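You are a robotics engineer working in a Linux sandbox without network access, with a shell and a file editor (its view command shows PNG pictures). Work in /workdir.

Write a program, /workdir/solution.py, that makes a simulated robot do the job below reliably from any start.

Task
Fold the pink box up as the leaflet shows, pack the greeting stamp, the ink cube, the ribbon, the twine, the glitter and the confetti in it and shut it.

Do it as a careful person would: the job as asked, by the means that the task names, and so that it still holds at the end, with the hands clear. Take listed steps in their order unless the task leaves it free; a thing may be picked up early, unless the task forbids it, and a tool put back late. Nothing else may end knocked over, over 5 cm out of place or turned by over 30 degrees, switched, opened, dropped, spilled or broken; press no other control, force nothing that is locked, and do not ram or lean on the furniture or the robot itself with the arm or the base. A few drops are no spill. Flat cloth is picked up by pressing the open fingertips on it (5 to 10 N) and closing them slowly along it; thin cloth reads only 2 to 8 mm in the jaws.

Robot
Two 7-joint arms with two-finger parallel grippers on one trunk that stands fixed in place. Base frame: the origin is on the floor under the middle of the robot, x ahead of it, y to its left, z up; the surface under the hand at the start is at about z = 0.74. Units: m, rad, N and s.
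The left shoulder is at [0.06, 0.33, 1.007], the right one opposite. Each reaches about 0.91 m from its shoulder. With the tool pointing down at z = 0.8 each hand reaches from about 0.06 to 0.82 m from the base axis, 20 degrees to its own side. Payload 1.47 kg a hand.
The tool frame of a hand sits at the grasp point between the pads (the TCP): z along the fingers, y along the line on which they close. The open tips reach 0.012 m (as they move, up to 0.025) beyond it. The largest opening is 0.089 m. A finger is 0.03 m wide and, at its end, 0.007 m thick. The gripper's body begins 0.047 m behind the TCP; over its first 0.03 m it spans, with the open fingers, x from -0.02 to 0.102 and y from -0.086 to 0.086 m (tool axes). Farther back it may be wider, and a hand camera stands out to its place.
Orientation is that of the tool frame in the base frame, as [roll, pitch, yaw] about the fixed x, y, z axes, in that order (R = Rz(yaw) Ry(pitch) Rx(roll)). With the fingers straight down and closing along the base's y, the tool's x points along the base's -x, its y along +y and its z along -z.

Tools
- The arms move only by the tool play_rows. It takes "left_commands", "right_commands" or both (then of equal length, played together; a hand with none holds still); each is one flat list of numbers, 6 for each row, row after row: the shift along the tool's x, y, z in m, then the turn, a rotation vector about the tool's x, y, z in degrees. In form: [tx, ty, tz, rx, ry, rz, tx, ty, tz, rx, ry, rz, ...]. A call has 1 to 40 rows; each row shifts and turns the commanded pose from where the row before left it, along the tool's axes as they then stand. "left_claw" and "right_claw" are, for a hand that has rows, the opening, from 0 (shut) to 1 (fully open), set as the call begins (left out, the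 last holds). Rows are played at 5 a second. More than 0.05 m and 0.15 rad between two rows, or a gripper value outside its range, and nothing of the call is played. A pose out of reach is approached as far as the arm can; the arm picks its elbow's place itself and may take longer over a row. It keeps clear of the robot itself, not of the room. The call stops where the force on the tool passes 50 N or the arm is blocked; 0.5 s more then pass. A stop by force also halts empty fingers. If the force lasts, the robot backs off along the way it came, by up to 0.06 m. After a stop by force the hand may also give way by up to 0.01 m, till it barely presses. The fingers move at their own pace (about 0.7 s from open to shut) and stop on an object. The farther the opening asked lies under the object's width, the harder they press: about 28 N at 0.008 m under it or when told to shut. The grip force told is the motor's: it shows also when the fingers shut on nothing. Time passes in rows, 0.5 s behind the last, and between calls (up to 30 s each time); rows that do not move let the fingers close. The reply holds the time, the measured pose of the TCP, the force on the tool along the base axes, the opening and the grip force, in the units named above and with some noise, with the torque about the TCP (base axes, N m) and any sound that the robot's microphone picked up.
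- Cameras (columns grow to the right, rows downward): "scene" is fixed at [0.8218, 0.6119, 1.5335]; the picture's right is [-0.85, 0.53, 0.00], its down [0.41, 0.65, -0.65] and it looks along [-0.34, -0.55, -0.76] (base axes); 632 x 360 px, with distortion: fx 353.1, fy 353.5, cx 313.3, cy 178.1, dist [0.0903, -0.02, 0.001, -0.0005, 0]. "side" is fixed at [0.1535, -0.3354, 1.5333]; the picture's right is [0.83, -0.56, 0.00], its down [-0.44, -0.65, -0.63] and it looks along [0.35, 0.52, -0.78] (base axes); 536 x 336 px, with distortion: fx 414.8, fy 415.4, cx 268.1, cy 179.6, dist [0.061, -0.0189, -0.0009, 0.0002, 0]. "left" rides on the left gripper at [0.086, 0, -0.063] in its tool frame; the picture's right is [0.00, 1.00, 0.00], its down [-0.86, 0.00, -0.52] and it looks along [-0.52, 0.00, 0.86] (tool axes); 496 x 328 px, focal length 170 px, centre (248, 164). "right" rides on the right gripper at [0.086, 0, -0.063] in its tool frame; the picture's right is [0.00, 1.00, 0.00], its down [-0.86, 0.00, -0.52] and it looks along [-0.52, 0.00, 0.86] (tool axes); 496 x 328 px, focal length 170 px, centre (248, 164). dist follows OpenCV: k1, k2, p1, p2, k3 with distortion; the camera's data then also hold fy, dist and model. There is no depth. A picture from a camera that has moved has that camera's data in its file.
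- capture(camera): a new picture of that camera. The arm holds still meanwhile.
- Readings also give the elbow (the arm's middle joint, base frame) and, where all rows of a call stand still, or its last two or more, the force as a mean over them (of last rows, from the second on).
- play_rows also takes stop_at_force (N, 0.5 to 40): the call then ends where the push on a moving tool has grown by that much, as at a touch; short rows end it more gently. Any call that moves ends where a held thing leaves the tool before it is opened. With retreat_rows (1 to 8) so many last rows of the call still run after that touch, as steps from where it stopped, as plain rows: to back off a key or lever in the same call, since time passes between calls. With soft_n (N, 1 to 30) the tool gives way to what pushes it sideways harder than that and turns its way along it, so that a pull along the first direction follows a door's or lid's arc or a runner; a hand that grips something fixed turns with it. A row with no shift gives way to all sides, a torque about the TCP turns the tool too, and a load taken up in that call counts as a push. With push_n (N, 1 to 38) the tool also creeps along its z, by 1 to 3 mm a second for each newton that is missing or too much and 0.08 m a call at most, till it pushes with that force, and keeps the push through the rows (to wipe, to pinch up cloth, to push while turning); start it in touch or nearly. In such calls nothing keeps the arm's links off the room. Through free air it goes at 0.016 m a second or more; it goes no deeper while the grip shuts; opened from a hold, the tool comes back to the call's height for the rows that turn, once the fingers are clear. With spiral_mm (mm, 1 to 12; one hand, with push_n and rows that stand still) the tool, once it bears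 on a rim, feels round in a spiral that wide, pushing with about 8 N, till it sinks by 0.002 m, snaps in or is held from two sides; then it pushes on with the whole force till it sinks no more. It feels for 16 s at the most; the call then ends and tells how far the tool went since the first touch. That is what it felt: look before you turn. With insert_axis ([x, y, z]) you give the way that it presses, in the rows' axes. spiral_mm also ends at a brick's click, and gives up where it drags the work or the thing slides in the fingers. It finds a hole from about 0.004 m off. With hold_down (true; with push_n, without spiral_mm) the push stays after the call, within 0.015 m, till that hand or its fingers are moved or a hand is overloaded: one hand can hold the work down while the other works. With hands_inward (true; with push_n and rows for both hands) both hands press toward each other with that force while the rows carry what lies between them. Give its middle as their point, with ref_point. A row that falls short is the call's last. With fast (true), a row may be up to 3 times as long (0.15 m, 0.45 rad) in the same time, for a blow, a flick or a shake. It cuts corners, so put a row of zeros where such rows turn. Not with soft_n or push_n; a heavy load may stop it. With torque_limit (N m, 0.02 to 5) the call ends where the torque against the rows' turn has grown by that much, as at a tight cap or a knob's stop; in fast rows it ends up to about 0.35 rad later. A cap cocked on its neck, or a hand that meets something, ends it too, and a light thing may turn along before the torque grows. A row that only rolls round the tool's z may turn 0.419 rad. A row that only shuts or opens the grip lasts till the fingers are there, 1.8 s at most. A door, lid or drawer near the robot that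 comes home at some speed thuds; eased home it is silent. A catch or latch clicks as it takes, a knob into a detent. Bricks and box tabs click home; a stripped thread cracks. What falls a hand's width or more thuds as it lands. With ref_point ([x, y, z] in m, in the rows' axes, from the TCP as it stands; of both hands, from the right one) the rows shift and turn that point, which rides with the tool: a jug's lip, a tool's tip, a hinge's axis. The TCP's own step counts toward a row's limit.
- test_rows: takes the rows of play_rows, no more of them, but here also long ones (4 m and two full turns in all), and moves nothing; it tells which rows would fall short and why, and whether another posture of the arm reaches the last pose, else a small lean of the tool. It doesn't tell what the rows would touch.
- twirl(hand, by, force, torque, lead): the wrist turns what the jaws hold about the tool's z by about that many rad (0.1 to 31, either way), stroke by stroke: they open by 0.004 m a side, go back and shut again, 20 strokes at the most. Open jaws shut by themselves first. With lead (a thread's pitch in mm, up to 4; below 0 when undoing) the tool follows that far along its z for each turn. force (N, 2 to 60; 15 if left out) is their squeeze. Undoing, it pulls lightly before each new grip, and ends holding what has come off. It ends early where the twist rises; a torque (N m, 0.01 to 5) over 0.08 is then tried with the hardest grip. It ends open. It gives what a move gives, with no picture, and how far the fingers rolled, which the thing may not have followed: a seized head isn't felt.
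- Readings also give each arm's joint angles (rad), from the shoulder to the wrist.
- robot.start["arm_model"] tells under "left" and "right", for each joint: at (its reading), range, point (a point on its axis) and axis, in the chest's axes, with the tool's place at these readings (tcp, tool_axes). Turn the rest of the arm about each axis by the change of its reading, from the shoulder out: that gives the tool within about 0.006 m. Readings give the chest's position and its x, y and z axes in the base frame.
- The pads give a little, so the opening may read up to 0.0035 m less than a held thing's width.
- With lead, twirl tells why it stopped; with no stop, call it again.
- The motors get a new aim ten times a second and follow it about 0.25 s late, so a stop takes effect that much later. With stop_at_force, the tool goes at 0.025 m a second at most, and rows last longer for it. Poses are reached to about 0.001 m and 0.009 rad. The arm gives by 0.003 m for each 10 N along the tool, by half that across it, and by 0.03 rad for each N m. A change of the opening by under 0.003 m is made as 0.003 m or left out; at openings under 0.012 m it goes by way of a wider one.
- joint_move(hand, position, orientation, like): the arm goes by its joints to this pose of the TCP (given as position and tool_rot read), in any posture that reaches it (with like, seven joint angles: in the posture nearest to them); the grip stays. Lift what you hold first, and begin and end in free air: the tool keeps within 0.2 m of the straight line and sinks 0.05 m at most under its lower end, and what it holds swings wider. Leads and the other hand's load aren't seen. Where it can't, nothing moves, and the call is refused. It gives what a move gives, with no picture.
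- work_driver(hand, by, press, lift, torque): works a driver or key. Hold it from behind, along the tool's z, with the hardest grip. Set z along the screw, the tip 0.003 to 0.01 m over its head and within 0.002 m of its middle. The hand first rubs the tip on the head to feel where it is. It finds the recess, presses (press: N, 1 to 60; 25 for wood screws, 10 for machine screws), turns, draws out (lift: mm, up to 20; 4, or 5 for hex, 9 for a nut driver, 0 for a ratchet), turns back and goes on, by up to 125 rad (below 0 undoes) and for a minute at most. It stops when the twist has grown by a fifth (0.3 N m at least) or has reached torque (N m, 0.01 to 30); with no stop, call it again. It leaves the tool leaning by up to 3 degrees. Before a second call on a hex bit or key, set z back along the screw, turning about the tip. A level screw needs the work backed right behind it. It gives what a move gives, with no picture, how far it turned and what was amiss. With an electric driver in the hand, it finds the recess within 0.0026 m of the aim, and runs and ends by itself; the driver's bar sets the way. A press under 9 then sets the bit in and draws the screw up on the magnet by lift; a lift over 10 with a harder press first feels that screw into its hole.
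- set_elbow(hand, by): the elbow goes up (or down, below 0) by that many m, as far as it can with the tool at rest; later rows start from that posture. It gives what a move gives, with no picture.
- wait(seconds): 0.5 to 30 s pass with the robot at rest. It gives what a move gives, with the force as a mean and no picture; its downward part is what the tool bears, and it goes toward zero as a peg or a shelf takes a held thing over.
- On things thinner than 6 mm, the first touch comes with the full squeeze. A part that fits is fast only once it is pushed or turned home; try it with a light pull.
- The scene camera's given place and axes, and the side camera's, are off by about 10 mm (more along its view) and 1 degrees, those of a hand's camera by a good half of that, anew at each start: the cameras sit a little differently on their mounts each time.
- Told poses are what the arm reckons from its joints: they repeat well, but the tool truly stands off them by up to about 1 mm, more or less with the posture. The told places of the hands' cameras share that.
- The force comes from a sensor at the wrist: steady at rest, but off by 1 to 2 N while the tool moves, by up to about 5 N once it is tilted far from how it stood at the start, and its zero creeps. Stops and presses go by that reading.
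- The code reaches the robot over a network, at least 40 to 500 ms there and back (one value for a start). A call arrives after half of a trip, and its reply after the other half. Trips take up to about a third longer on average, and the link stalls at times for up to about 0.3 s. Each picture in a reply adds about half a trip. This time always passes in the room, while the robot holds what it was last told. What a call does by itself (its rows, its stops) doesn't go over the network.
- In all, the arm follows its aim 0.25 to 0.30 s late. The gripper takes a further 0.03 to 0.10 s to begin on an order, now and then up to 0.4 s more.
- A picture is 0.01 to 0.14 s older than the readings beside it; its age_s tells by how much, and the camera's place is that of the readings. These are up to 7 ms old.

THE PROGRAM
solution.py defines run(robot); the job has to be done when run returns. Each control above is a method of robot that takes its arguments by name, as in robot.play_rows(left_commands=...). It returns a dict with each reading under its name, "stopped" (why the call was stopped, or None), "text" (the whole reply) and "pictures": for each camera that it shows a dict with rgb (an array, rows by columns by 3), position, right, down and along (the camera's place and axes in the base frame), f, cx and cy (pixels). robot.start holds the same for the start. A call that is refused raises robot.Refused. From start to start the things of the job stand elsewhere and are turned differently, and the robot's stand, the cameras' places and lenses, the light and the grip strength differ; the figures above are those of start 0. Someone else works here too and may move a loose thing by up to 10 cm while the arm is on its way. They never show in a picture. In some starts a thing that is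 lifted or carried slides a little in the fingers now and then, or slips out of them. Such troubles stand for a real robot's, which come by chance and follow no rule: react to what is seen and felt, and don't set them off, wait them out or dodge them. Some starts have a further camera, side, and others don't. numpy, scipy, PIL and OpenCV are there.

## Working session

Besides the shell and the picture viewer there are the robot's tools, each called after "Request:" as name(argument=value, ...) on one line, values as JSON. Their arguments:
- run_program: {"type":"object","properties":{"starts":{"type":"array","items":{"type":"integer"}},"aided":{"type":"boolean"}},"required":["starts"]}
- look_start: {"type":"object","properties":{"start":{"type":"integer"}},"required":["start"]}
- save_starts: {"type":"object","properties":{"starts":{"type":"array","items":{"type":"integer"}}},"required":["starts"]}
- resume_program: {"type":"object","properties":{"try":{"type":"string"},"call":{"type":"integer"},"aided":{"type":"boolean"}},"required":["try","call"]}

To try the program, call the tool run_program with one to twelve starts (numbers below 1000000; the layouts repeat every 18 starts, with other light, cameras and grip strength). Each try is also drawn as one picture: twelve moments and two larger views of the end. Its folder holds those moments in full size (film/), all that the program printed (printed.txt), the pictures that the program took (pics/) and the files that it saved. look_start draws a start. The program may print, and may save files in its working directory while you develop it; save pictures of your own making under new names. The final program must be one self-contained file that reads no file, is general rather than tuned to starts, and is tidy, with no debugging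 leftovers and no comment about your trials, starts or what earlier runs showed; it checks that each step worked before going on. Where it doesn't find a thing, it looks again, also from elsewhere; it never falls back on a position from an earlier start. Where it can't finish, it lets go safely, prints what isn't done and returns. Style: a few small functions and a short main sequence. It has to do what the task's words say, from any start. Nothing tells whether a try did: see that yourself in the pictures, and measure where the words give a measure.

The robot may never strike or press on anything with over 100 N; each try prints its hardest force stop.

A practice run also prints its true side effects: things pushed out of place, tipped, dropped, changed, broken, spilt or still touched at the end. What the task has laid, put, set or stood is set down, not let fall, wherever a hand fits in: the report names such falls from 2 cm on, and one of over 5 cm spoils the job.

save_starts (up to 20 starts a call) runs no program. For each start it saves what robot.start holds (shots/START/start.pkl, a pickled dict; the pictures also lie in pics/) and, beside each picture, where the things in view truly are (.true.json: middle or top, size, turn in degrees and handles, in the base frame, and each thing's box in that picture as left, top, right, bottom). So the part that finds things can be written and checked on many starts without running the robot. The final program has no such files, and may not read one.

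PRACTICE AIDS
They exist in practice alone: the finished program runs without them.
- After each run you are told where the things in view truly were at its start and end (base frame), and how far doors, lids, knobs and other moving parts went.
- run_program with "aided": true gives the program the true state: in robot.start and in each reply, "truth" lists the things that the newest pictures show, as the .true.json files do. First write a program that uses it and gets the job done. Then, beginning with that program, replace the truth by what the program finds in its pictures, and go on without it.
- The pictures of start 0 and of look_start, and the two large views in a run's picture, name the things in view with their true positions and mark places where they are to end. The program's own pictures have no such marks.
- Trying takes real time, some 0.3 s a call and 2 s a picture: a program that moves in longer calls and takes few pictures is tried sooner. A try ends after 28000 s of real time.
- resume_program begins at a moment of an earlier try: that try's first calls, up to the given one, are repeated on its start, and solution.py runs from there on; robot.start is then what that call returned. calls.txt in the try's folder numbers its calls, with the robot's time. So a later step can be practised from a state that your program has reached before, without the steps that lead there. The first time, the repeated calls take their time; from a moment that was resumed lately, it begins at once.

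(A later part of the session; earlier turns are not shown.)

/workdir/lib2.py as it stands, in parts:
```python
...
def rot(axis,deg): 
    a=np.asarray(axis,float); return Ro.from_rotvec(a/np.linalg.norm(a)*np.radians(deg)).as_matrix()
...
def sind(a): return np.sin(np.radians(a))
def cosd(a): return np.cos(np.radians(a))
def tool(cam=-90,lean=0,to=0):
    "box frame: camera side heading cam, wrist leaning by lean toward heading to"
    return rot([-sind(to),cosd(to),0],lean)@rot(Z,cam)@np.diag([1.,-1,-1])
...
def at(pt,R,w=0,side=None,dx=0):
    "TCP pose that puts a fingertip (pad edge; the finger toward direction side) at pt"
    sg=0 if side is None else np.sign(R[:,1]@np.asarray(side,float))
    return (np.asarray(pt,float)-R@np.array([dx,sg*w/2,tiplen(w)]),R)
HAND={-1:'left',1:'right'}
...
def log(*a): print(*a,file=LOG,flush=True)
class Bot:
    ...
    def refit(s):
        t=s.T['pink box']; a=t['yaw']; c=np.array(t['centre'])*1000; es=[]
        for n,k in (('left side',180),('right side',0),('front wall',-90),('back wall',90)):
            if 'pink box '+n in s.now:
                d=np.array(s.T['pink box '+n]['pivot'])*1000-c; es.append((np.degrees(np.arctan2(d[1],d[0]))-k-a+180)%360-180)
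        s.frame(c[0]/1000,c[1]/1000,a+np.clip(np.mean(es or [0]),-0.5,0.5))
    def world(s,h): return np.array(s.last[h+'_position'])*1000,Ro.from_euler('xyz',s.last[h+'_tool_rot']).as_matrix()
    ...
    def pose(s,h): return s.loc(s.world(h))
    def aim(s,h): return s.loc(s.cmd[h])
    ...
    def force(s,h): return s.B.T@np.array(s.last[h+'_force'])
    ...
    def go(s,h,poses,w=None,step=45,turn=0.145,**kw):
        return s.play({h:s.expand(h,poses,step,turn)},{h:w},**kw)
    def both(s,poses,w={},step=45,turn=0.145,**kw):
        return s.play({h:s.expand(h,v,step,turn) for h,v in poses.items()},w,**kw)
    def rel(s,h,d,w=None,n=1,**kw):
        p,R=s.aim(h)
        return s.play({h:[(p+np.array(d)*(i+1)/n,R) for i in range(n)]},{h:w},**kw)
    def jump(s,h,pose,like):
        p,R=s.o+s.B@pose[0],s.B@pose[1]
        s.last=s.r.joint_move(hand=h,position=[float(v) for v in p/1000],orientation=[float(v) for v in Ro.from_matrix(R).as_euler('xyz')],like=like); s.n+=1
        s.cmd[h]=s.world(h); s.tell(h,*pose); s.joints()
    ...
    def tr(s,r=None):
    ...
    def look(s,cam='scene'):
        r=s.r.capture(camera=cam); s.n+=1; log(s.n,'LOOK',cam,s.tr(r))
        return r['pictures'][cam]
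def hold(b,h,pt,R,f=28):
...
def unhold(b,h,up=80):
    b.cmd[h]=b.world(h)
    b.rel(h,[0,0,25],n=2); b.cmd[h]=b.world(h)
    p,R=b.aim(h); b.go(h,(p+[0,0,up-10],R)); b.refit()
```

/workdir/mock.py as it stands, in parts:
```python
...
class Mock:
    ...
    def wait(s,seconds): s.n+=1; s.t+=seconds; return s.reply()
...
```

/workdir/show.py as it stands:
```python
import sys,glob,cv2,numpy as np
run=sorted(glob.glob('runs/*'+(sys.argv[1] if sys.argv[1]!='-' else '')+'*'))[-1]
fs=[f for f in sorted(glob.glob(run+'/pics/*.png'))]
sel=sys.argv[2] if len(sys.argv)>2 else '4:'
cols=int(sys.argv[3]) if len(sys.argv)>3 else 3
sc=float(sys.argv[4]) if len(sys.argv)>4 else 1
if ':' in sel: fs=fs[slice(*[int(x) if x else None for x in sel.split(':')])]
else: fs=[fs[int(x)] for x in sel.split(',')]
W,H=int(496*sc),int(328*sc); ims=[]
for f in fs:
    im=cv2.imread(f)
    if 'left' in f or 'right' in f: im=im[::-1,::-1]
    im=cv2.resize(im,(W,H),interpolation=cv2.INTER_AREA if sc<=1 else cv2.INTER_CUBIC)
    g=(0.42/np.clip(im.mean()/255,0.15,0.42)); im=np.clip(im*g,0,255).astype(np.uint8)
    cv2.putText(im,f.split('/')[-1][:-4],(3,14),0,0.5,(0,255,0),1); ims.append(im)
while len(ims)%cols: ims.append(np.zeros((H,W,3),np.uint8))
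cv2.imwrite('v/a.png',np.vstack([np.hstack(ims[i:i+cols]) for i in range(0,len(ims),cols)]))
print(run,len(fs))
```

```bash
cd /workdir; cat $(ls -d runs/*|tail -1)/log.txt; python3 show.py - 4: 3 1
```

```text
1 L -160,-1,232  F0,0,0 w89 [0 0 1|-88 ]  
   q [[-0.4, -0.3, 0.3, 2.3, 0.1, 1.1, -0.1], [-1.3, -0.6, 1.0, 2.1, 0.5, 1.4, 2.6]]
2 R 200,0,232  F-0,-0,-0 w89 [0 0 1|-88 ]  
   q [[-0.4, -0.3, 0.3, 2.3, 0.1, 1.1, -0.1], [-0.4, 0.4, 1.2, 1.8, -0.4, 1.2, 0.9]]
3 L -124,0,122  F0,0,-0 w72 [0 0 1|-88 ]  
4 R 49,0,15  F1,0,0 w0 [0 0 1|-88 ]  
5 R 49,1,5 e-1,0,11 F0,0,1 w0 [-1 1 1|-88 ] STOP 
6 R 50,-0,4 e-4,4,11 F-4,4,14 w0 [0 0 1|-88 ]  
7 R 50,-0,4 e-4,4,11 F2,-0,29 w0 [0 0 1|-88 ]  
8 L -119,-0,10  F-1,0,-0 w72 [0 0 1|-88 ]  
9 L -119,-0,3 e1,-0,7 F0,0,0 w72 [0 0 1|-88 ] STOP 
10 L -111,-0,2 e-5,-0,0 F-9,-0,1 w74 [0 0 1|-88 ]  
z0 -0.4 F 9.1 d -8.2
11 L -90,0,41 e-5,-0,2 F-9,-1,6 w74 [0 0 1|-88 ] ls=56  
12 L -37,-0,34  F-2,-1,1 w72 [0 0 1|-88 ] ls=134  
[0 0 1|-88 ] ls=134
14 L -99,1,81  F-0,-0,-0 w72 [0 0 1|-88 ] ls=80  
15 R 55,-5,8 e4,-4,-20 F0,0,-0 w0 [3 -2 1|-88 ] ls=80  
16 R 55,-5,79  F0,0,-0 w0 [3 -2 1|-88 ] ls=80  
17 R 123,-1,122  F0,0,0 w72 [0 0 1|-88 ] ls=80  
18 L -51,1,14  F-0,1,2 w0 [0 0 1|-88 ] ls=79  
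19 L -51,0,14 e-1,0,20 F0,-0,1 w0 [2 -0 1|-88 ] ls=76 STOP 
20 L -58,2,10 e-5,7,9 F-7,2,19 w0 [2 -0 2|-88 ] ls=68  
21 L -57,-1,4 e-5,4,3 F-7,-2,18 w0 [15 -2 1|-88 ] ls=51  
22 R 119,0,12  F-0,-0,-0 w72 [0 0 1|-88 ] ls=50  
23 R 120,0,3 e-0,0,6 F-0,-0,1 w72 [0 0 1|-88 ] ls=50 STOP 
24 R 112,1,3 e5,1,1 F8,-2,4 w74 [1 -0 1|-88 ] ls=50  
z0 -0.7 F 8.4 d -8.6
25 R 90,2,41 e4,2,2 F9,-2,8 w75 [0 0 1|-88 ] ls=50 rs=57  
26 R 37,1,33  F4,-0,1 w73 [0 0 1|-88 ] ls=49 rbe=-1 rfe=-1 rs=135  
27 R 99,-0,81  F-0,0,0 w72 [1 1 1|-88 ] ls=49 rbe=-1 rfe=-1 rs=69  
28 R 184,-108,6  F-0,-0,0 w89 [1 1 1|-88 ] ls=49 rfe=-1 rs=69  
29 R 108,-45,6  F-1,-0,0 w89 [1 1 1|-88 ] ls=49 rfe=129 rs=69  
30 R 95,-100,79  F0,0,0 w89 [1 1 1|-88 ] ls=49 rfe=65 rs=68  
31 R 183,108,6  F-0,-0,0 w89 [1 1 1|-88 ] ls=48 rbe=-1 rs=68  
32 R 127,28,7  F-1,0,0 w89 [2 1 1|-88 ] ls=48 rbe=149 rfe=65 rs=52  
33 R 94,100,79  F0,0,-1 w89 [2 1 1|-88 ] ls=48 rbe=77 rs=54  
34 L -67,-3,15 e4,-6,-13 F0,1,0 w0 [5 -1 1|-87 ] ls=64 rbe=77 rs=54  
35 L -67,-4,86  F1,0,0 w0 [5 -1 1|-87 ] ls=64 rbe=77 rs=54  
36 L -150,1,112  F-0,0,-0 w0 [0 0 1|-87 ] ls=64 rbe=77 rs=54  
37 R 49,-10,14  F-0,0,0 w0 [0 0 1|-87 ] ls=64 rbe=77 rfe=65 rs=54  
38 R 49,-10,5 e-1,0,11 F0,-0,2 w0 [-1 0 1|-87 ] ls=64 rbe=77 rfe=65 rs=54 STOP 
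39 R 49,-10,4 e-5,5,11 F-4,3,15 w0 [-1 0 1|-87 ] ls=64 rbe=77 rfe=65 rs=51  
40 R 49,-10,4 e-5,5,11 F1,-1,29 w0 [-1 0 1|-87 ] ls=64 rbe=77 rfe=65 rs=50  
41 L -183,108,9 e1,-0,2 F-0,0,-0 w89 [0 0 1|-87 ] rbe=77 rfe=65 rs=50  
42 L -128,28,9  F0,-0,-0 w89 [0 0 1|-87 ] lbe=160 ls=70 rbe=77 rfe=65 rs=50  
43 L -94,99,81  F-0,-0,-0 w89 [0 0 1|-87 ] lbe=82 ls=70 rbe=77 rfe=65 rs=50  
44 L -185,-108,8  F-0,0,0 w89 [0 0 1|-87 ] ls=70 rbe=76 rfe=65 rs=50  
45 L -108,-45,8  F-0,-0,-0 w89 [0 0 1|-87 ] lbe=82 lfe=132 ls=80 rbe=76 rfe=65 rs=50  
46 L -95,-100,80  F0,0,-0 w89 [0 0 1|-87 ] lfe=67 ls=77 rbe=76 rfe=65 rs=50  
47 L -68,-146,10  F0,0,-0 w75 [0 0 1|-87 ] lfe=67 rbe=76 rfe=65 rs=50  
48 L -68,-146,3 e-1,-0,6 F0,0,1 w75 [0 0 1|-87 ] lfe=67 rbe=76 rfe=65 rs=50 STOP 
49 L -59,-145,3 e-2,1,1 F-6,1,3 w76 [0 0 1|-87 ] lfe=67 rbe=76 rfe=65 rs=50  
z0 -0.8 F 6.2 d -4.0
50 L -57,-140,34  F-0,1,-0 w75 [0 0 1|-87 ] lfe=67 rbe=76 rfe=65 rs=50  
51 L -58,-125,61  F0,1,-0 w75 [0 0 1|-87 ] lfe=67 rbe=76 rfe=65 rs=50  
52 L -73,-124,61  F0,1,-0 w75 [0 0 1|-87 ] lfe=67 rbe=76 rfe=65 rs=50  
53 L -73,-125,110  F0,1,-0 w75 [0 0 1|-87 ] lfe=67 rbe=76 rfe=65 rs=50  
54 L -35,-207,9  F-0,0,-0 w56 [0 0 1|-87 ] lfe=67 rbe=76 rfe=65 rs=50  
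55 L -35,-169,35  F-0,0,-0 w56 [0 0 1|-87 ] lfe=67 rbe=76 rfe=65 rs=50  
56 L -35,-104,78  F-0,0,-0 w56 [0 0 1|-87 ] lfe=67 rbe=76 rfe=65 rs=50  
57 LOOK right [0 0 1|-87 ] lfe=67 rbe=76 rfe=65 rs=50
58 L -35,-75,79  F-0,0,0 w56 [0 0 1|-87 ] lfe=67 rbe=76 rfe=65 rs=50  
59 L -35,-56,60  F-0,-0,0 w56 [0 0 1|-87 ] lfe=67 ls=77 rbe=76 rfe=65 rs=50  
60 LOOK right [0 0 1|-87 ] lfe=67 ls=77 rbe=76 rfe=65 rs=50
61 L -35,-53,51  F-0,0,0 w56 [0 0 1|-87 ] lfe=67 ls=77 rbe=76 rfe=65 rs=50  
62 L -35,-54,40  F0,0,0 w56 [0 0 1|-87 ] lfe=67 ls=77 rbe=76 rfe=65 rs=50  
63 L -35,-57,31  F-0,1,-0 w56 [0 0 1|-87 ] lfe=67 ls=77 rbe=76 rfe=65 rs=50  
64 LOOK right [0 0 1|-87 ] lfe=67 ls=77 rbe=76 rfe=65 rs=50
65 L -35,-52,24  F-0,0,0 w34 [0 0 1|-87 ] lfe=67 ls=77 rbe=76 rfe=65 rs=50  
66 L -35,-57,19  F0,0,0 w26 [0 0 1|-87 ] lfe=67 ls=77 rbe=76 rfe=65 rs=50  
67 L -34,-60,15  F-0,0,-0 w18 [0 0 1|-87 ] lfe=67 ls=77 rbe=76 rfe=65 rs=50  
68 L -35,-63,14  F-0,0,0 w12 [0 0 1|-87 ] lfe=67 ls=77 rbe=76 rfe=65 rs=50  
69 LOOK right [0 0 1|-87 ] lfe=67 ls=77 rbe=76 rfe=65 rs=50
70 L -34,-67,20  F-0,0,0 w45 [0 0 1|-87 ] lfe=62 ls=77 rbe=76 rfe=65 rs=50  
71 L -35,-67,100  F-0,0,0 w45 [0 0 1|-87 ] lfe=62 ls=77 rbe=76 rfe=65 rs=50  
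72 R 55,-15,10 e4,-5,-19 F0,1,0 w0 [4 -3 2|-87 ] lfe=62 ls=77 rbe=76 rfe=65 rs=54  
73 R 56,-16,80  F-0,1,0 w0 [4 -3 1|-87 ] lfe=62 ls=77 rbe=76 rfe=65 rs=54  
74 LOOK left [0 0 1|-87 ] lfe=62 ls=77 rbe=76 rfe=65 rs=54
75 LOOK scene [0 0 1|-87 ] lfe=62 ls=77 rbe=76 rfe=65 rs=54
runs/012_start22 6
```

View /workdir/v/a.png

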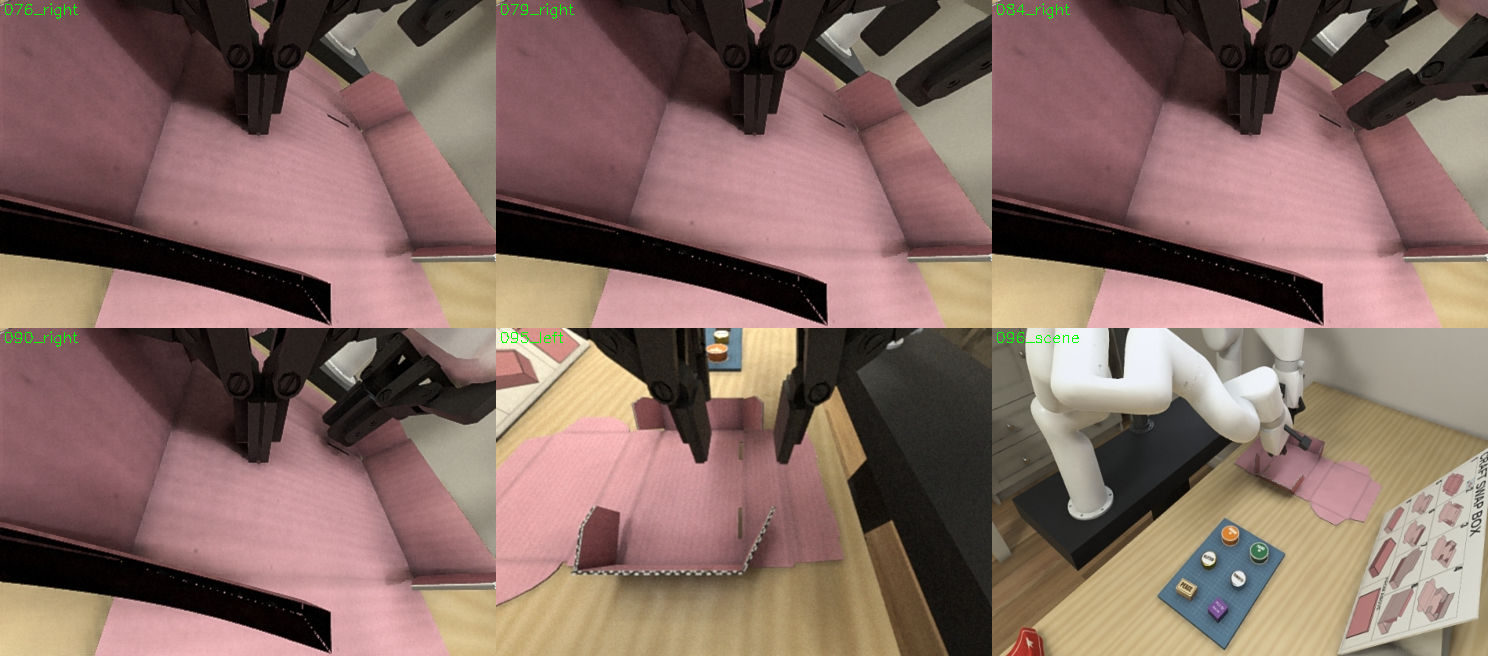

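```bash
cd /workdir
cat > f2.py <<'E'
def press(b,h,pt=None,f=28):
    s=1 if h=='right' else -1
    hold(b,h,pt or (s*45,0),tool(90-90*s,12,90-90*s),f)
def bite(b,h,edge,n,R,W,force):
    edge=np.array([edge[0],edge[1],0.]); P=lambda d,z: at(edge+n*d+Z*z,R,W,n)
    b.go(h,[P(7,70),P(7,8)],w=W); b.go(h,P(7,-6),stop_at_force=2)
    z0=b.pose(h)[0][2]-P(7,0)[0][2]-1.0
    d=-force/1.7
    b.go(h,[P(7,z0),P(d,z0)],step=4)
    F=n@b.force(h)
    if not b.mock: d-=np.clip((force+1-F)/1.7,-2,3)
    log('z0 %.1f F %.1f d %.1f'%(z0,F,d))
    return d,z0
def dwell(b,t): b.last=b.r.wait(seconds=t); b.n+=1; log(b.n,'wait',b.tr())
def side(b,s):
    h=HAND[s]; out=90-90*s
    R=tool(90,3.8,out); W=66
    P=lambda x,z: at([s*x,0,z],R,W,s*X)
    d,z0=bite(b,h,(s*149,0),s*X,R,W,12); r=47.5+d
    arc=lambda a,r: P(101.5+r*cosd(a),z0+r*sind(a)+3*min(a/8,1))
    b.go(h,[arc(a,r) for a in (0,2,4,6,9,12,16,20,25,30,36,42,50,60)])
    b.go(h,[P(112,34),P(101.5,32),P(90,33),P(80,33),P(72,31)],step=12)
    dwell(b,2)
    b.go(h,[P(100,40),P(125,44),P(135,80)],step=15)
class Hem:
    def __init__(s,b,h,hinge,u,n,R,r,half=1.5):
        s.__dict__.update(b=b,h=h,hinge=np.array(hinge,float),u=u,n=n,R=R,r=r,half=half); s.W=r+2*half+8
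        k=R[:,0]@u; s.dx=-15*np.sign(k) if abs(k)>0.1 else 0
    def corner(s,a):
        return s.hinge+s.r*(cosd(a)*s.u+sind(a)*s.n)-s.half*(cosd(a)*s.n-sind(a)*s.u)-7*s.n*np.clip((100-a)/20,0,1)
    def P(s,a,W=None): return at(s.corner(a),s.R,s.W if W is None else W,s.n,s.dx)
    def gap(s,a): return (s.corner(a)-s.hinge)@s.n+s.half
    def sweep(s,a0,a1): s.b.go(s.h,[s.P(a) for a in np.linspace(a0,a1,int(abs(a1-a0)/12)+2)],w=s.W)
    def squeeze(s,angles):
        for a in angles: s.b.go(s.h,[s.P(a,s.gap(a))]*2,w=s.gap(a))
    def release(s):
        s.squeeze([150]); s.sweep(125,80)
def ear(b,s,e,top=172):
    h=HAND[s]; m=Hem(b,h,(s*101.5,e*63.3,8),e*Y,-s*X,tool(90),38)
    p,R=m.P(-25); b.go(h,[(p+70*Z,R),(p,R)],w=m.W)
    m.sweep(-25,125); m.squeeze([142,158,top]); m.release(); b.rel(h,[0,0,70],n=2)
def about(pose,pt,axis,a):
    Q=rot(axis,a); pt=np.array(pt,float); return pt+Q@(pose[0]-pt),Q@pose[1]
def front(b):
    R=tool(90); g=at([101.5,22,5],R,3)
    b.go('right',[(g[0]+[6,0,75],R),(g[0]+[6,0,8],R)],w=40)
    b.go('right',[g]*3,w=0)
    b.go('right',[about(g,(0,275,0),X,-a) for a in (1,3,5,7)])
    m=Hem(b,'left',(0,-63.3,50),Z,Y,tool(180),34,4.8)
    def under(a):
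        R=tool(180,40*min(1,(90-a)/65),-90); c=np.array([0,-66.6-84*cosd(a),1.5+84*sind(a)])
        return at(c+7*R[:,1]*-np.sign(R[1,1])+1.5*np.array([0,-sind(a),-cosd(a)]),R,m.W,Y)
    p,R=under(27)
    b.go('left',[(p+[0,-45,70],R),(p+[0,-45,0],R),(p,R)],w=m.W,step=25)
    b.look('left')
    b.go('right',[about(g,(0,275,0),X,-a) for a in (5,3,1.5,0)]+[(g[0]-6*Z,g[1])])
    b.rel('right',[0,0,0],n=3,push_n=20,hold_down=True)
    b.go('left',[under(a) for a in (35,45,55)])
    b.go('left',[under(a) for a in (65,75,82,90)])
    b.look('scene')
    m.sweep(0,45); m.sweep(45,90); b.look('scene'); m.sweep(90,125); b.look('scene')
    m.squeeze([142,158,170,180])
    b.go('left',[m.P(180,9.6)]*3,w=0)
    b.look('scene')
    b.cmd['right']=b.world('right'); b.rel('right',[0,0,0],n=2,w=30); b.rel('right',[0,0,90],n=3)
    b.rel('left',[0,0,0],n=2,w=30); b.rel('left',[0,0,90],n=3)
    b.look('left'); b.look('scene')
def run(robot):
    b=Bot(robot); b.refit()
    b.jump('left',at([-160,0,200],tool(90)),[-0.5,-0.3,0.4,2.2,0.1,1.1,0])
    b.jump('right',at([120,0,200],tool(0)),[-0.3,0.7,1.0,1.8,-0.6,1.2,2.4])
    press(b,'right'); side(b,-1); ear(b,-1,1); ear(b,-1,-1)
    unhold(b,'right'); b.go('right',at([150,0,110],tool(90)))
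    b.go('left',at([-60,0,110],tool(180,12,180)))
    press(b,'left'); side(b,1); ear(b,1,1); ear(b,1,-1)
    unhold(b,'left'); b.look('scene')
    b.go('left',at([-40,-140,130],tool(180)))
    front(b)
E
cat lib2.py f2.py > solution.py; python3 mock.py 22; grep -n " q " log.txt
```

```text
   joint_move left [-0.5 -0.3  0.4  2.3  0.1  1.1 -0.1] err 0
   joint_move right [-0.   0.6  1.   1.6 -0.5  1.3  2.6] err 0
   !! call 11: hands 5 ik 0 bodyz 78 
   !! call 42: hands 1 ik 0 bodyz 78 
   !! call 44: hands 14 ik 0 bodyz 83 
   !! call 68: hands 117 ik 49 bodyz 19 [('left', [0.2, -1.4, 2.1, 3.1, 1.9, 0.7, 1.9])]
   !! call 75: hands 6 ik 0 bodyz 126 
   !! call 76: hands 5 ik 0 bodyz 104 
   !! call 78: hands 5 ik 0 bodyz 83 
   !! call 80: hands 5 ik 0 bodyz 82 
   !! call 81: hands 5 ik 0 bodyz 76 
   !! call 82: hands 5 ik 0 bodyz 73 
   !! call 83: hands 5 ik 0 bodyz 72 
   !! call 84: hands 5 ik 0 bodyz 73 
   !! call 86: hands 5 ik 0 bodyz 55 
   !! call 87: hands 3 ik 0 bodyz 85 
   !! call 88: hands 3 ik 0 bodyz 72 
   !! call 89: hands 3 ik 0 bodyz 102 
sim time 139.85000000000042 calls 91
2:   q [[-0.5, -0.3, 0.4, 2.3, 0.1, 1.1, -0.1], [-1.3, -0.6, 1.0, 2.1, 0.5, 1.4, 2.6]]
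4:   q [[-0.5, -0.3, 0.4, 2.3, 0.1, 1.1, -0.1], [-0.0, 0.6, 1.0, 1.6, -0.5, 1.3, 2.6]]
```

```bash
cd /workdir && python3 - <<'E'
s=open('f2.py').read()
s=s.replace("hold(b,h,pt or (s*45,0),tool(90-90*s,12,90-90*s),f)","hold(b,h,pt or (s*50,0),tool(90-90*s,16,90-90*s),f)")
s=s.replace("R=tool(90,3.8,out); W=66","R=tool(90,4,out); W=62")
i=s.index("def front(b)")
s=s[:i]+'''def front(b):
    R=tool(90); g=at([-101.5,27,5],R,3)
    b.go('left',[(g[0]+[-6,0,75],R),(g[0]+[-6,0,8],R)],w=40)
    b.go('left',[g]*3,w=0)
    b.go('left',[about(g,(0,275,0),X,-a) for a in (1,3,5,7.5)])
    m=Hem(b,'right',(-5,-63.3,50),Z,Y,tool(0,10,0),34,4.8)
    def under(a,x=98):
        R=tool(0,27,0); c=np.array([x,-66.6-86*cosd(a)-1.5*sind(a)-8,1.5+86*sind(a)-1.5*cosd(a)])
        return at(c+30*R[:,2],R,m.W,Y,-15)
    p,R=under(36)
    b.go('right',[(p+[30,-18,60],R),(p+[30,-18,-4],R),(p+[0,-18,-4],R)],w=m.W,step=25)
    b.look('right')
    b.go('left',[about(g,(0,275,0),X,-a) for a in (5,3,1.5,0)]+[(g[0]-6*Z,g[1])])
    b.rel('left',[0,0,0],n=3,push_n=20,hold_down=True)
    b.go('right',[under(a) for a in (36,45,55)])
    b.go('right',[under(a) for a in (62,68,74)])
    b.look('scene')
    p,R=m.P(0)
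    b.go('right',[(p+[80,-24,-8],R),(p+[0,-22,-8],R),(p,R)],step=20)
    m.sweep(0,45); m.sweep(45,90); b.look('scene'); m.sweep(90,125); b.look('scene')
    m.squeeze([142,158,170,180])
    b.go('right',[m.P(180,9.6)]*3,w=0)
    b.look('scene')
    b.cmd['left']=b.world('left'); b.rel('left',[0,0,0],n=2,w=30); b.rel('left',[0,0,90],n=3)
    b.rel('right',[0,0,0],n=2,w=30); b.rel('right',[0,0,90],n=3)
    b.look('right'); b.look('scene')
def run(robot):
    b=Bot(robot); b.refit()
    b.jump('left',at([-120,0,200],tool(180)),[-0.5,-0.3,0.4,2.2,0.1,1.1,-1.6])
    b.jump('right',at([160,0,200],tool(90)),[-0.3,0.7,1.0,1.8,-0.6,1.2,1.0])
    press(b,'left'); side(b,1); ear(b,1,1); ear(b,1,-1)
    unhold(b,'left')
    b.both({'left':at([-125,0,110],tool(90)),'right':at([60,0,110],tool(0,16,0))})
    press(b,'right'); side(b,-1); ear(b,-1,1); ear(b,-1,-1)
    unhold(b,'right'); b.look('scene')
    b.go('right',at([110,-140,110],tool(0,27,0)))
    front(b)
'''
open('f2.py','w').write(s)
E
cat lib2.py f2.py > solution.py; python3 mock.py 22; grep -n " q " log.txt
```

```text
   joint_move left [-1.  -0.4  0.9  2.3  0.3  1.1  1.4] err 0
   joint_move right [-0.2  0.5  1.2  1.7 -0.5  1.3  1. ] err 0
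   !! call 76: hands 13 ik 0 bodyz 103 
   !! call 78: hands 13 ik 0 bodyz 82 
   !! call 80: hands 13 ik 0 bodyz 81 
   !! call 81: hands 13 ik 0 bodyz 75 
   !! call 82: hands 13 ik 0 bodyz 72 
   !! call 83: hands 14 ik 0 bodyz 70 
   !! call 84: hands 14 ik 0 bodyz 71 
   !! call 86: hands 14 ik 0 bodyz 55 
   !! call 87: hands 14 ik 0 bodyz 85 
   !! call 89: hands 14 ik 0 bodyz 101 
sim time 138.85000000000042 calls 91
2:   q [[-1.0, -0.4, 0.9, 2.3, 0.3, 1.1, 1.4], [-1.3, -0.6, 1.0, 2.1, 0.5, 1.4, 2.6]]
4:   q [[-1.0, -0.4, 0.9, 2.3, 0.3, 1.1, 1.4], [-0.2, 0.5, 1.2, 1.7, -0.5, 1.3, 1.0]]
```

```bash
cd /workdir && python3 - <<'E'
import pickle
for n in (4,22,40,58,76):
    s=pickle.load(open(f'shots/{n}/start.pkl','rb')); print(n,s['left_position'],s['right_position'],list(s['pictures']))
E
cat > d1.py <<'E'
def drag(b,h,pt,cam,f,turn,shift):
    b.refit(); R=tool(cam); P=lambda z: at([pt[0],pt[1],z],R,88.8)
    b.go(h,[P(60),P(10)],w=88.8); b.go(h,P(-6),stop_at_force=3)
    b.rel(h,[0,0,-f*0.3],n=2)
    p,R=b.aim(h)
    b.go(h,[(p+shift,rot(Z,turn)@R)],step=15,turn=0.1,push_n=f)
    b.cmd[h]=b.world(h); b.rel(h,[0,0,40],n=2); b.cmd[h]=b.world(h)
def run2(robot):
    b=Bot(robot); b.refit()
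    b.jump('left',at([0,0,150],tool(90)),[-0.5,-0.3,0.4,2.2,0.1,1.1,0])
    drag(b,'left',(0,0),90,6,30,[0,0,0])
    drag(b,'left',(0,0),120,12,-30,[0,0,0])
    drag(b,'left',(0,0),90,6,0,[-40,-20,0])
    drag(b,'left',(0,90),90,6,30,[0,0,0])
    drag(b,'left',(-125,0),180,6,-30,[0,0,0])
run1=run
def run(robot):
    (run1 if abs(robot.start['left_position'][0]-KEY)<1e-3 else run2)(robot)
E
```

```text
4 [0.3881, 0.0505, 1.0705] [0.3682, -0.2797, 1.0802] ['scene', 'right', 'left', 'side']
22 [0.4909, 0.1193, 0.9953] [0.4532, -0.3665, 1.0275] ['scene', 'right', 'left', 'side']
40 [0.4599, 0.0471, 0.9752] [0.3727, -0.2762, 1.0832] ['scene', 'right', 'left', 'side']
58 [0.4502, 0.108, 1.0415] [0.3672, -0.2815, 1.0755] ['scene', 'right', 'left', 'side']
76 [0.4603, 0.0512, 0.976] [0.3972, -0.2368, 1.0693] ['scene', 'right', 'left', 'side']
```

```bash
cd /workdir && (cat lib2.py f2.py d1.py; echo KEY=0.4909) > solution.py; python3 mock.py 40
```

```text
   joint_move left [-0.4 -0.1  0.7  2.3  0.1  0.9  0.3] err 0
sim time 38.349999999999994 calls 26
```

Request:
run_program(starts=[22,40], aided=true)

```text
start 22: the program ran to its end; ended at 148 s after 91 calls; force stops 2, the hardest at 50 N; side effects: none; picture: runs/013_start22/film.png
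truly, at the start (base frame, m): pink box middle [0.463, 0.192, 0.741], turned -88.0 degrees; greeting stamp middle [0.481, -0.356, 0.757], turned 9.0 degrees; pink box inside top [0.465, 0.192, 0.743], turned -88.0 degrees; ink cube middle [0.571, -0.346, 0.757], turned -5.0 degrees; ribbon middle [0.472, -0.178, 0.757], turned -6.0 degrees; twine middle [0.564, -0.173, 0.757], turned 12.0 degrees; glitter middle [0.474, -0.268, 0.757], turned 10.0 degrees; confetti middle [0.566, -0.263, 0.757], turned -4.0 degrees; pink box right side middle [0.468, 0.067, 0.741], turned to 0.0 degrees (shut 90.0, open 0.0); pink box right back ear middle [0.557, 0.07, 0.741], turned to 0.0 degrees (shut 90.0, open 0.0); pink box back wall middle [0.554, 0.195, 0.741], turned to -0.0 degrees (shut 90.0, open 0.0); pink box right front ear middle [0.375, 0.064, 0.741], turned to -0.0 degrees (shut 90.0, open 0.0); pink box front wall middle [0.373, 0.189, 0.741], turned to -0.0 degrees (shut 90.0, open 0.0); pink box right lid wing middle [0.645, 0.084, 0.741], turned to 0.0 degrees (shut 90.0, open 0.0); pink box wall top middle [0.346, 0.188, 0.741], turned to -0.0 degrees (shut 90.0, open 0.0); pink box lid middle [0.639, 0.198, 0.741], turned to -0.0 degrees (shut 90.0, open 0.0)
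truly, at the end (base frame, m): pink box middle [0.456, 0.113, 0.741], turned -88.0 degrees; greeting stamp middle [0.481, -0.356, 0.757], turned 9.0 degrees; pink box inside top [0.458, 0.113, 0.743], turned -88.0 degrees; ink cube middle [0.571, -0.346, 0.757], turned -5.0 degrees; ribbon middle [0.472, -0.178, 0.757], turned -6.0 degrees; twine middle [0.564, -0.173, 0.757], turned 12.0 degrees; glitter middle [0.474, -0.268, 0.757], turned 10.0 degrees; confetti middle [0.566, -0.263, 0.757], turned -4.0 degrees; pink box left side middle [0.451, 0.237, 0.745], turned to 8.2 degrees (shut 90.0, open 0.0); pink box left back ear middle [0.541, 0.241, 0.745], turned to -0.0 degrees (shut 90.0, open 0.0); pink box right front ear middle [0.369, -0.014, 0.75], turned to 0.7 degrees (shut 90.0, open 0.0); pink box front wall middle [0.366, 0.109, 0.742], turned to 0.1 degrees (shut 90.0, open 0.0); pink box wall top middle [0.339, 0.108, 0.742], turned to 0.6 degrees (shut 90.0, open 0.0); pink box inner wall middle [0.313, 0.107, 0.742], turned to -0.0 degrees (shut 90.0, open 0.0); pink box right side middle [0.461, -0.011, 0.75], turned to 21.2 degrees (shut 90.0, open 0.0); pink box left front ear middle [0.359, 0.234, 0.745], turned to 0.4 degrees (shut 90.0, open 0.0)
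truly, parts that move: pink box right side turns from 90 (shut) to 0 (open) degrees: 0 at the start, 0 to 134 on the way, 21.2 at the end; pink box right back ear turns from 90 (shut) to 0 (open) degrees: 0 at the start, -0.1 to 172 on the way, 88.9 at the end; pink box back wall turns from 90 (shut) to 0 (open) degrees: -0 at the start, -0 to 0.2 on the way, 0.1 at the end; pink box right front ear turns from 90 (shut) to 0 (open) degrees: -0 at the start, -2.9 to 1.9 on the way, 0.7 at the end; pink box front wall turns from 90 (shut) to 0 (open) degrees: -0 at the start, -0 to 1.5 on the way, 0.1 at the end; pink box right lid wing turns from 90 (shut) to 0 (open) degrees: 0 at the start, 0 to 0 on the way, -0 at the end; pink box wall top turns from 90 (shut) to 0 (open) degrees: -0 at the start, -0 to 1.1 on the way, 0.6 at the end; pink box lid turns from 90 (shut) to 0 (open) degrees: -0 at the start, -0 to -0 on the way, -0 at the end

start 40: the program ran to its end; ended at 44 s after 26 calls; force stops 0; side effects: none; picture: runs/013_start40/film.png
truly, at the start (base frame, m): pink box middle [0.463, 0.192, 0.741], turned -88.0 degrees; greeting stamp middle [0.482, -0.355, 0.757], turned 9.0 degrees; pink box inside top [0.465, 0.192, 0.743], turned -88.0 degrees; ink cube middle [0.571, -0.346, 0.757], turned -5.0 degrees; ribbon middle [0.472, -0.178, 0.757], turned -6.0 degrees; twine middle [0.564, -0.173, 0.757], turned 12.0 degrees; glitter middle [0.474, -0.268, 0.757], turned 10.0 degrees; confetti middle [0.566, -0.263, 0.757], turned -4.0 degrees; pink box right side middle [0.468, 0.067, 0.741], turned to 0.0 degrees (shut 90.0, open 0.0); pink box right front ear middle [0.375, 0.064, 0.741], turned to -0.0 degrees (shut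 90.0, open 0.0); pink box right back ear middle [0.557, 0.07, 0.741], turned to 0.0 degrees (shut 90.0, open 0.0); pink box front wall middle [0.373, 0.189, 0.741], turned to -0.0 degrees (shut 90.0, open 0.0); pink box back wall middle [0.554, 0.195, 0.741], turned to -0.0 degrees (shut 90.0, open 0.0); pink box wall top middle [0.346, 0.188, 0.741], turned to -0.0 degrees (shut 90.0, open 0.0); pink box right lid wing middle [0.645, 0.084, 0.741], turned to 0.0 degrees (shut 90.0, open 0.0); pink box inner wall middle [0.32, 0.187, 0.741], turned to -0.0 degrees (shut 90.0, open 0.0)
truly, at the end (base frame, m): pink box middle [0.448, 0.206, 0.742], turned -90.0 degrees; greeting stamp middle [0.482, -0.355, 0.757], turned 9.0 degrees; pink box inside top [0.45, 0.206, 0.743], turned -90.0 degrees; ink cube middle [0.571, -0.346, 0.757], turned -5.0 degrees; ribbon middle [0.472, -0.178, 0.757], turned -6.0 degrees; twine middle [0.564, -0.173, 0.757], turned 12.0 degrees; glitter middle [0.474, -0.268, 0.757], turned 10.0 degrees; confetti middle [0.566, -0.263, 0.757], turned -4.0 degrees; pink box left side middle [0.447, 0.332, 0.742], turned to -0.0 degrees (shut 90.0, open 0.0); pink box left back ear middle [0.536, 0.332, 0.742], turned to 0.1 degrees (shut 90.0, open 0.0); pink box left front ear middle [0.354, 0.331, 0.742], turned to 0.1 degrees (shut 90.0, open 0.0); pink box front wall middle [0.358, 0.206, 0.742], turned to 0.0 degrees (shut 90.0, open 0.0); pink box back wall middle [0.538, 0.207, 0.742], turned to -0.0 degrees (shut 90.0, open 0.0); pink box wall top middle [0.331, 0.205, 0.742], turned to -0.0 degrees (shut 90.0, open 0.0); pink box left lid wing middle [0.625, 0.322, 0.742], turned to 0.0 degrees (shut 90.0, open 0.0); pink box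 inner wall middle [0.304, 0.205, 0.742], turned to -0.0 degrees (shut 90.0, open 0.0)
truly, parts that move: pink box right side turns from 90 (shut) to 0 (open) degrees: 0 at the start, 0 to 0 on the way, 0 at the end; pink box right front ear turns from 90 (shut) to 0 (open) degrees: -0 at the start, -0 to -0 on the way, -0 at the end; pink box right back ear turns from 90 (shut) to 0 (open) degrees: 0 at the start, 0 to 0.1 on the way, 0.1 at the end; pink box front wall turns from 90 (shut) to 0 (open) degrees: -0 at the start, -0 to -0 on the way, 0 at the end; pink box back wall turns from 90 (shut) to 0 (open) degrees: -0 at the start, -0 to -0 on the way, -0 at the end; pink box wall top turns from 90 (shut) to 0 (open) degrees: -0 at the start, -0 to -0 on the way, -0 at the end; pink box right lid wing turns from 90 (shut) to 0 (open) degrees: 0 at the start, 0 to 0 on the way, 0 at the end; pink box inner wall turns from 90 (shut) to 0 (open) degrees: -0 at the start, -0 to -0 on the way, -0 at the end
```

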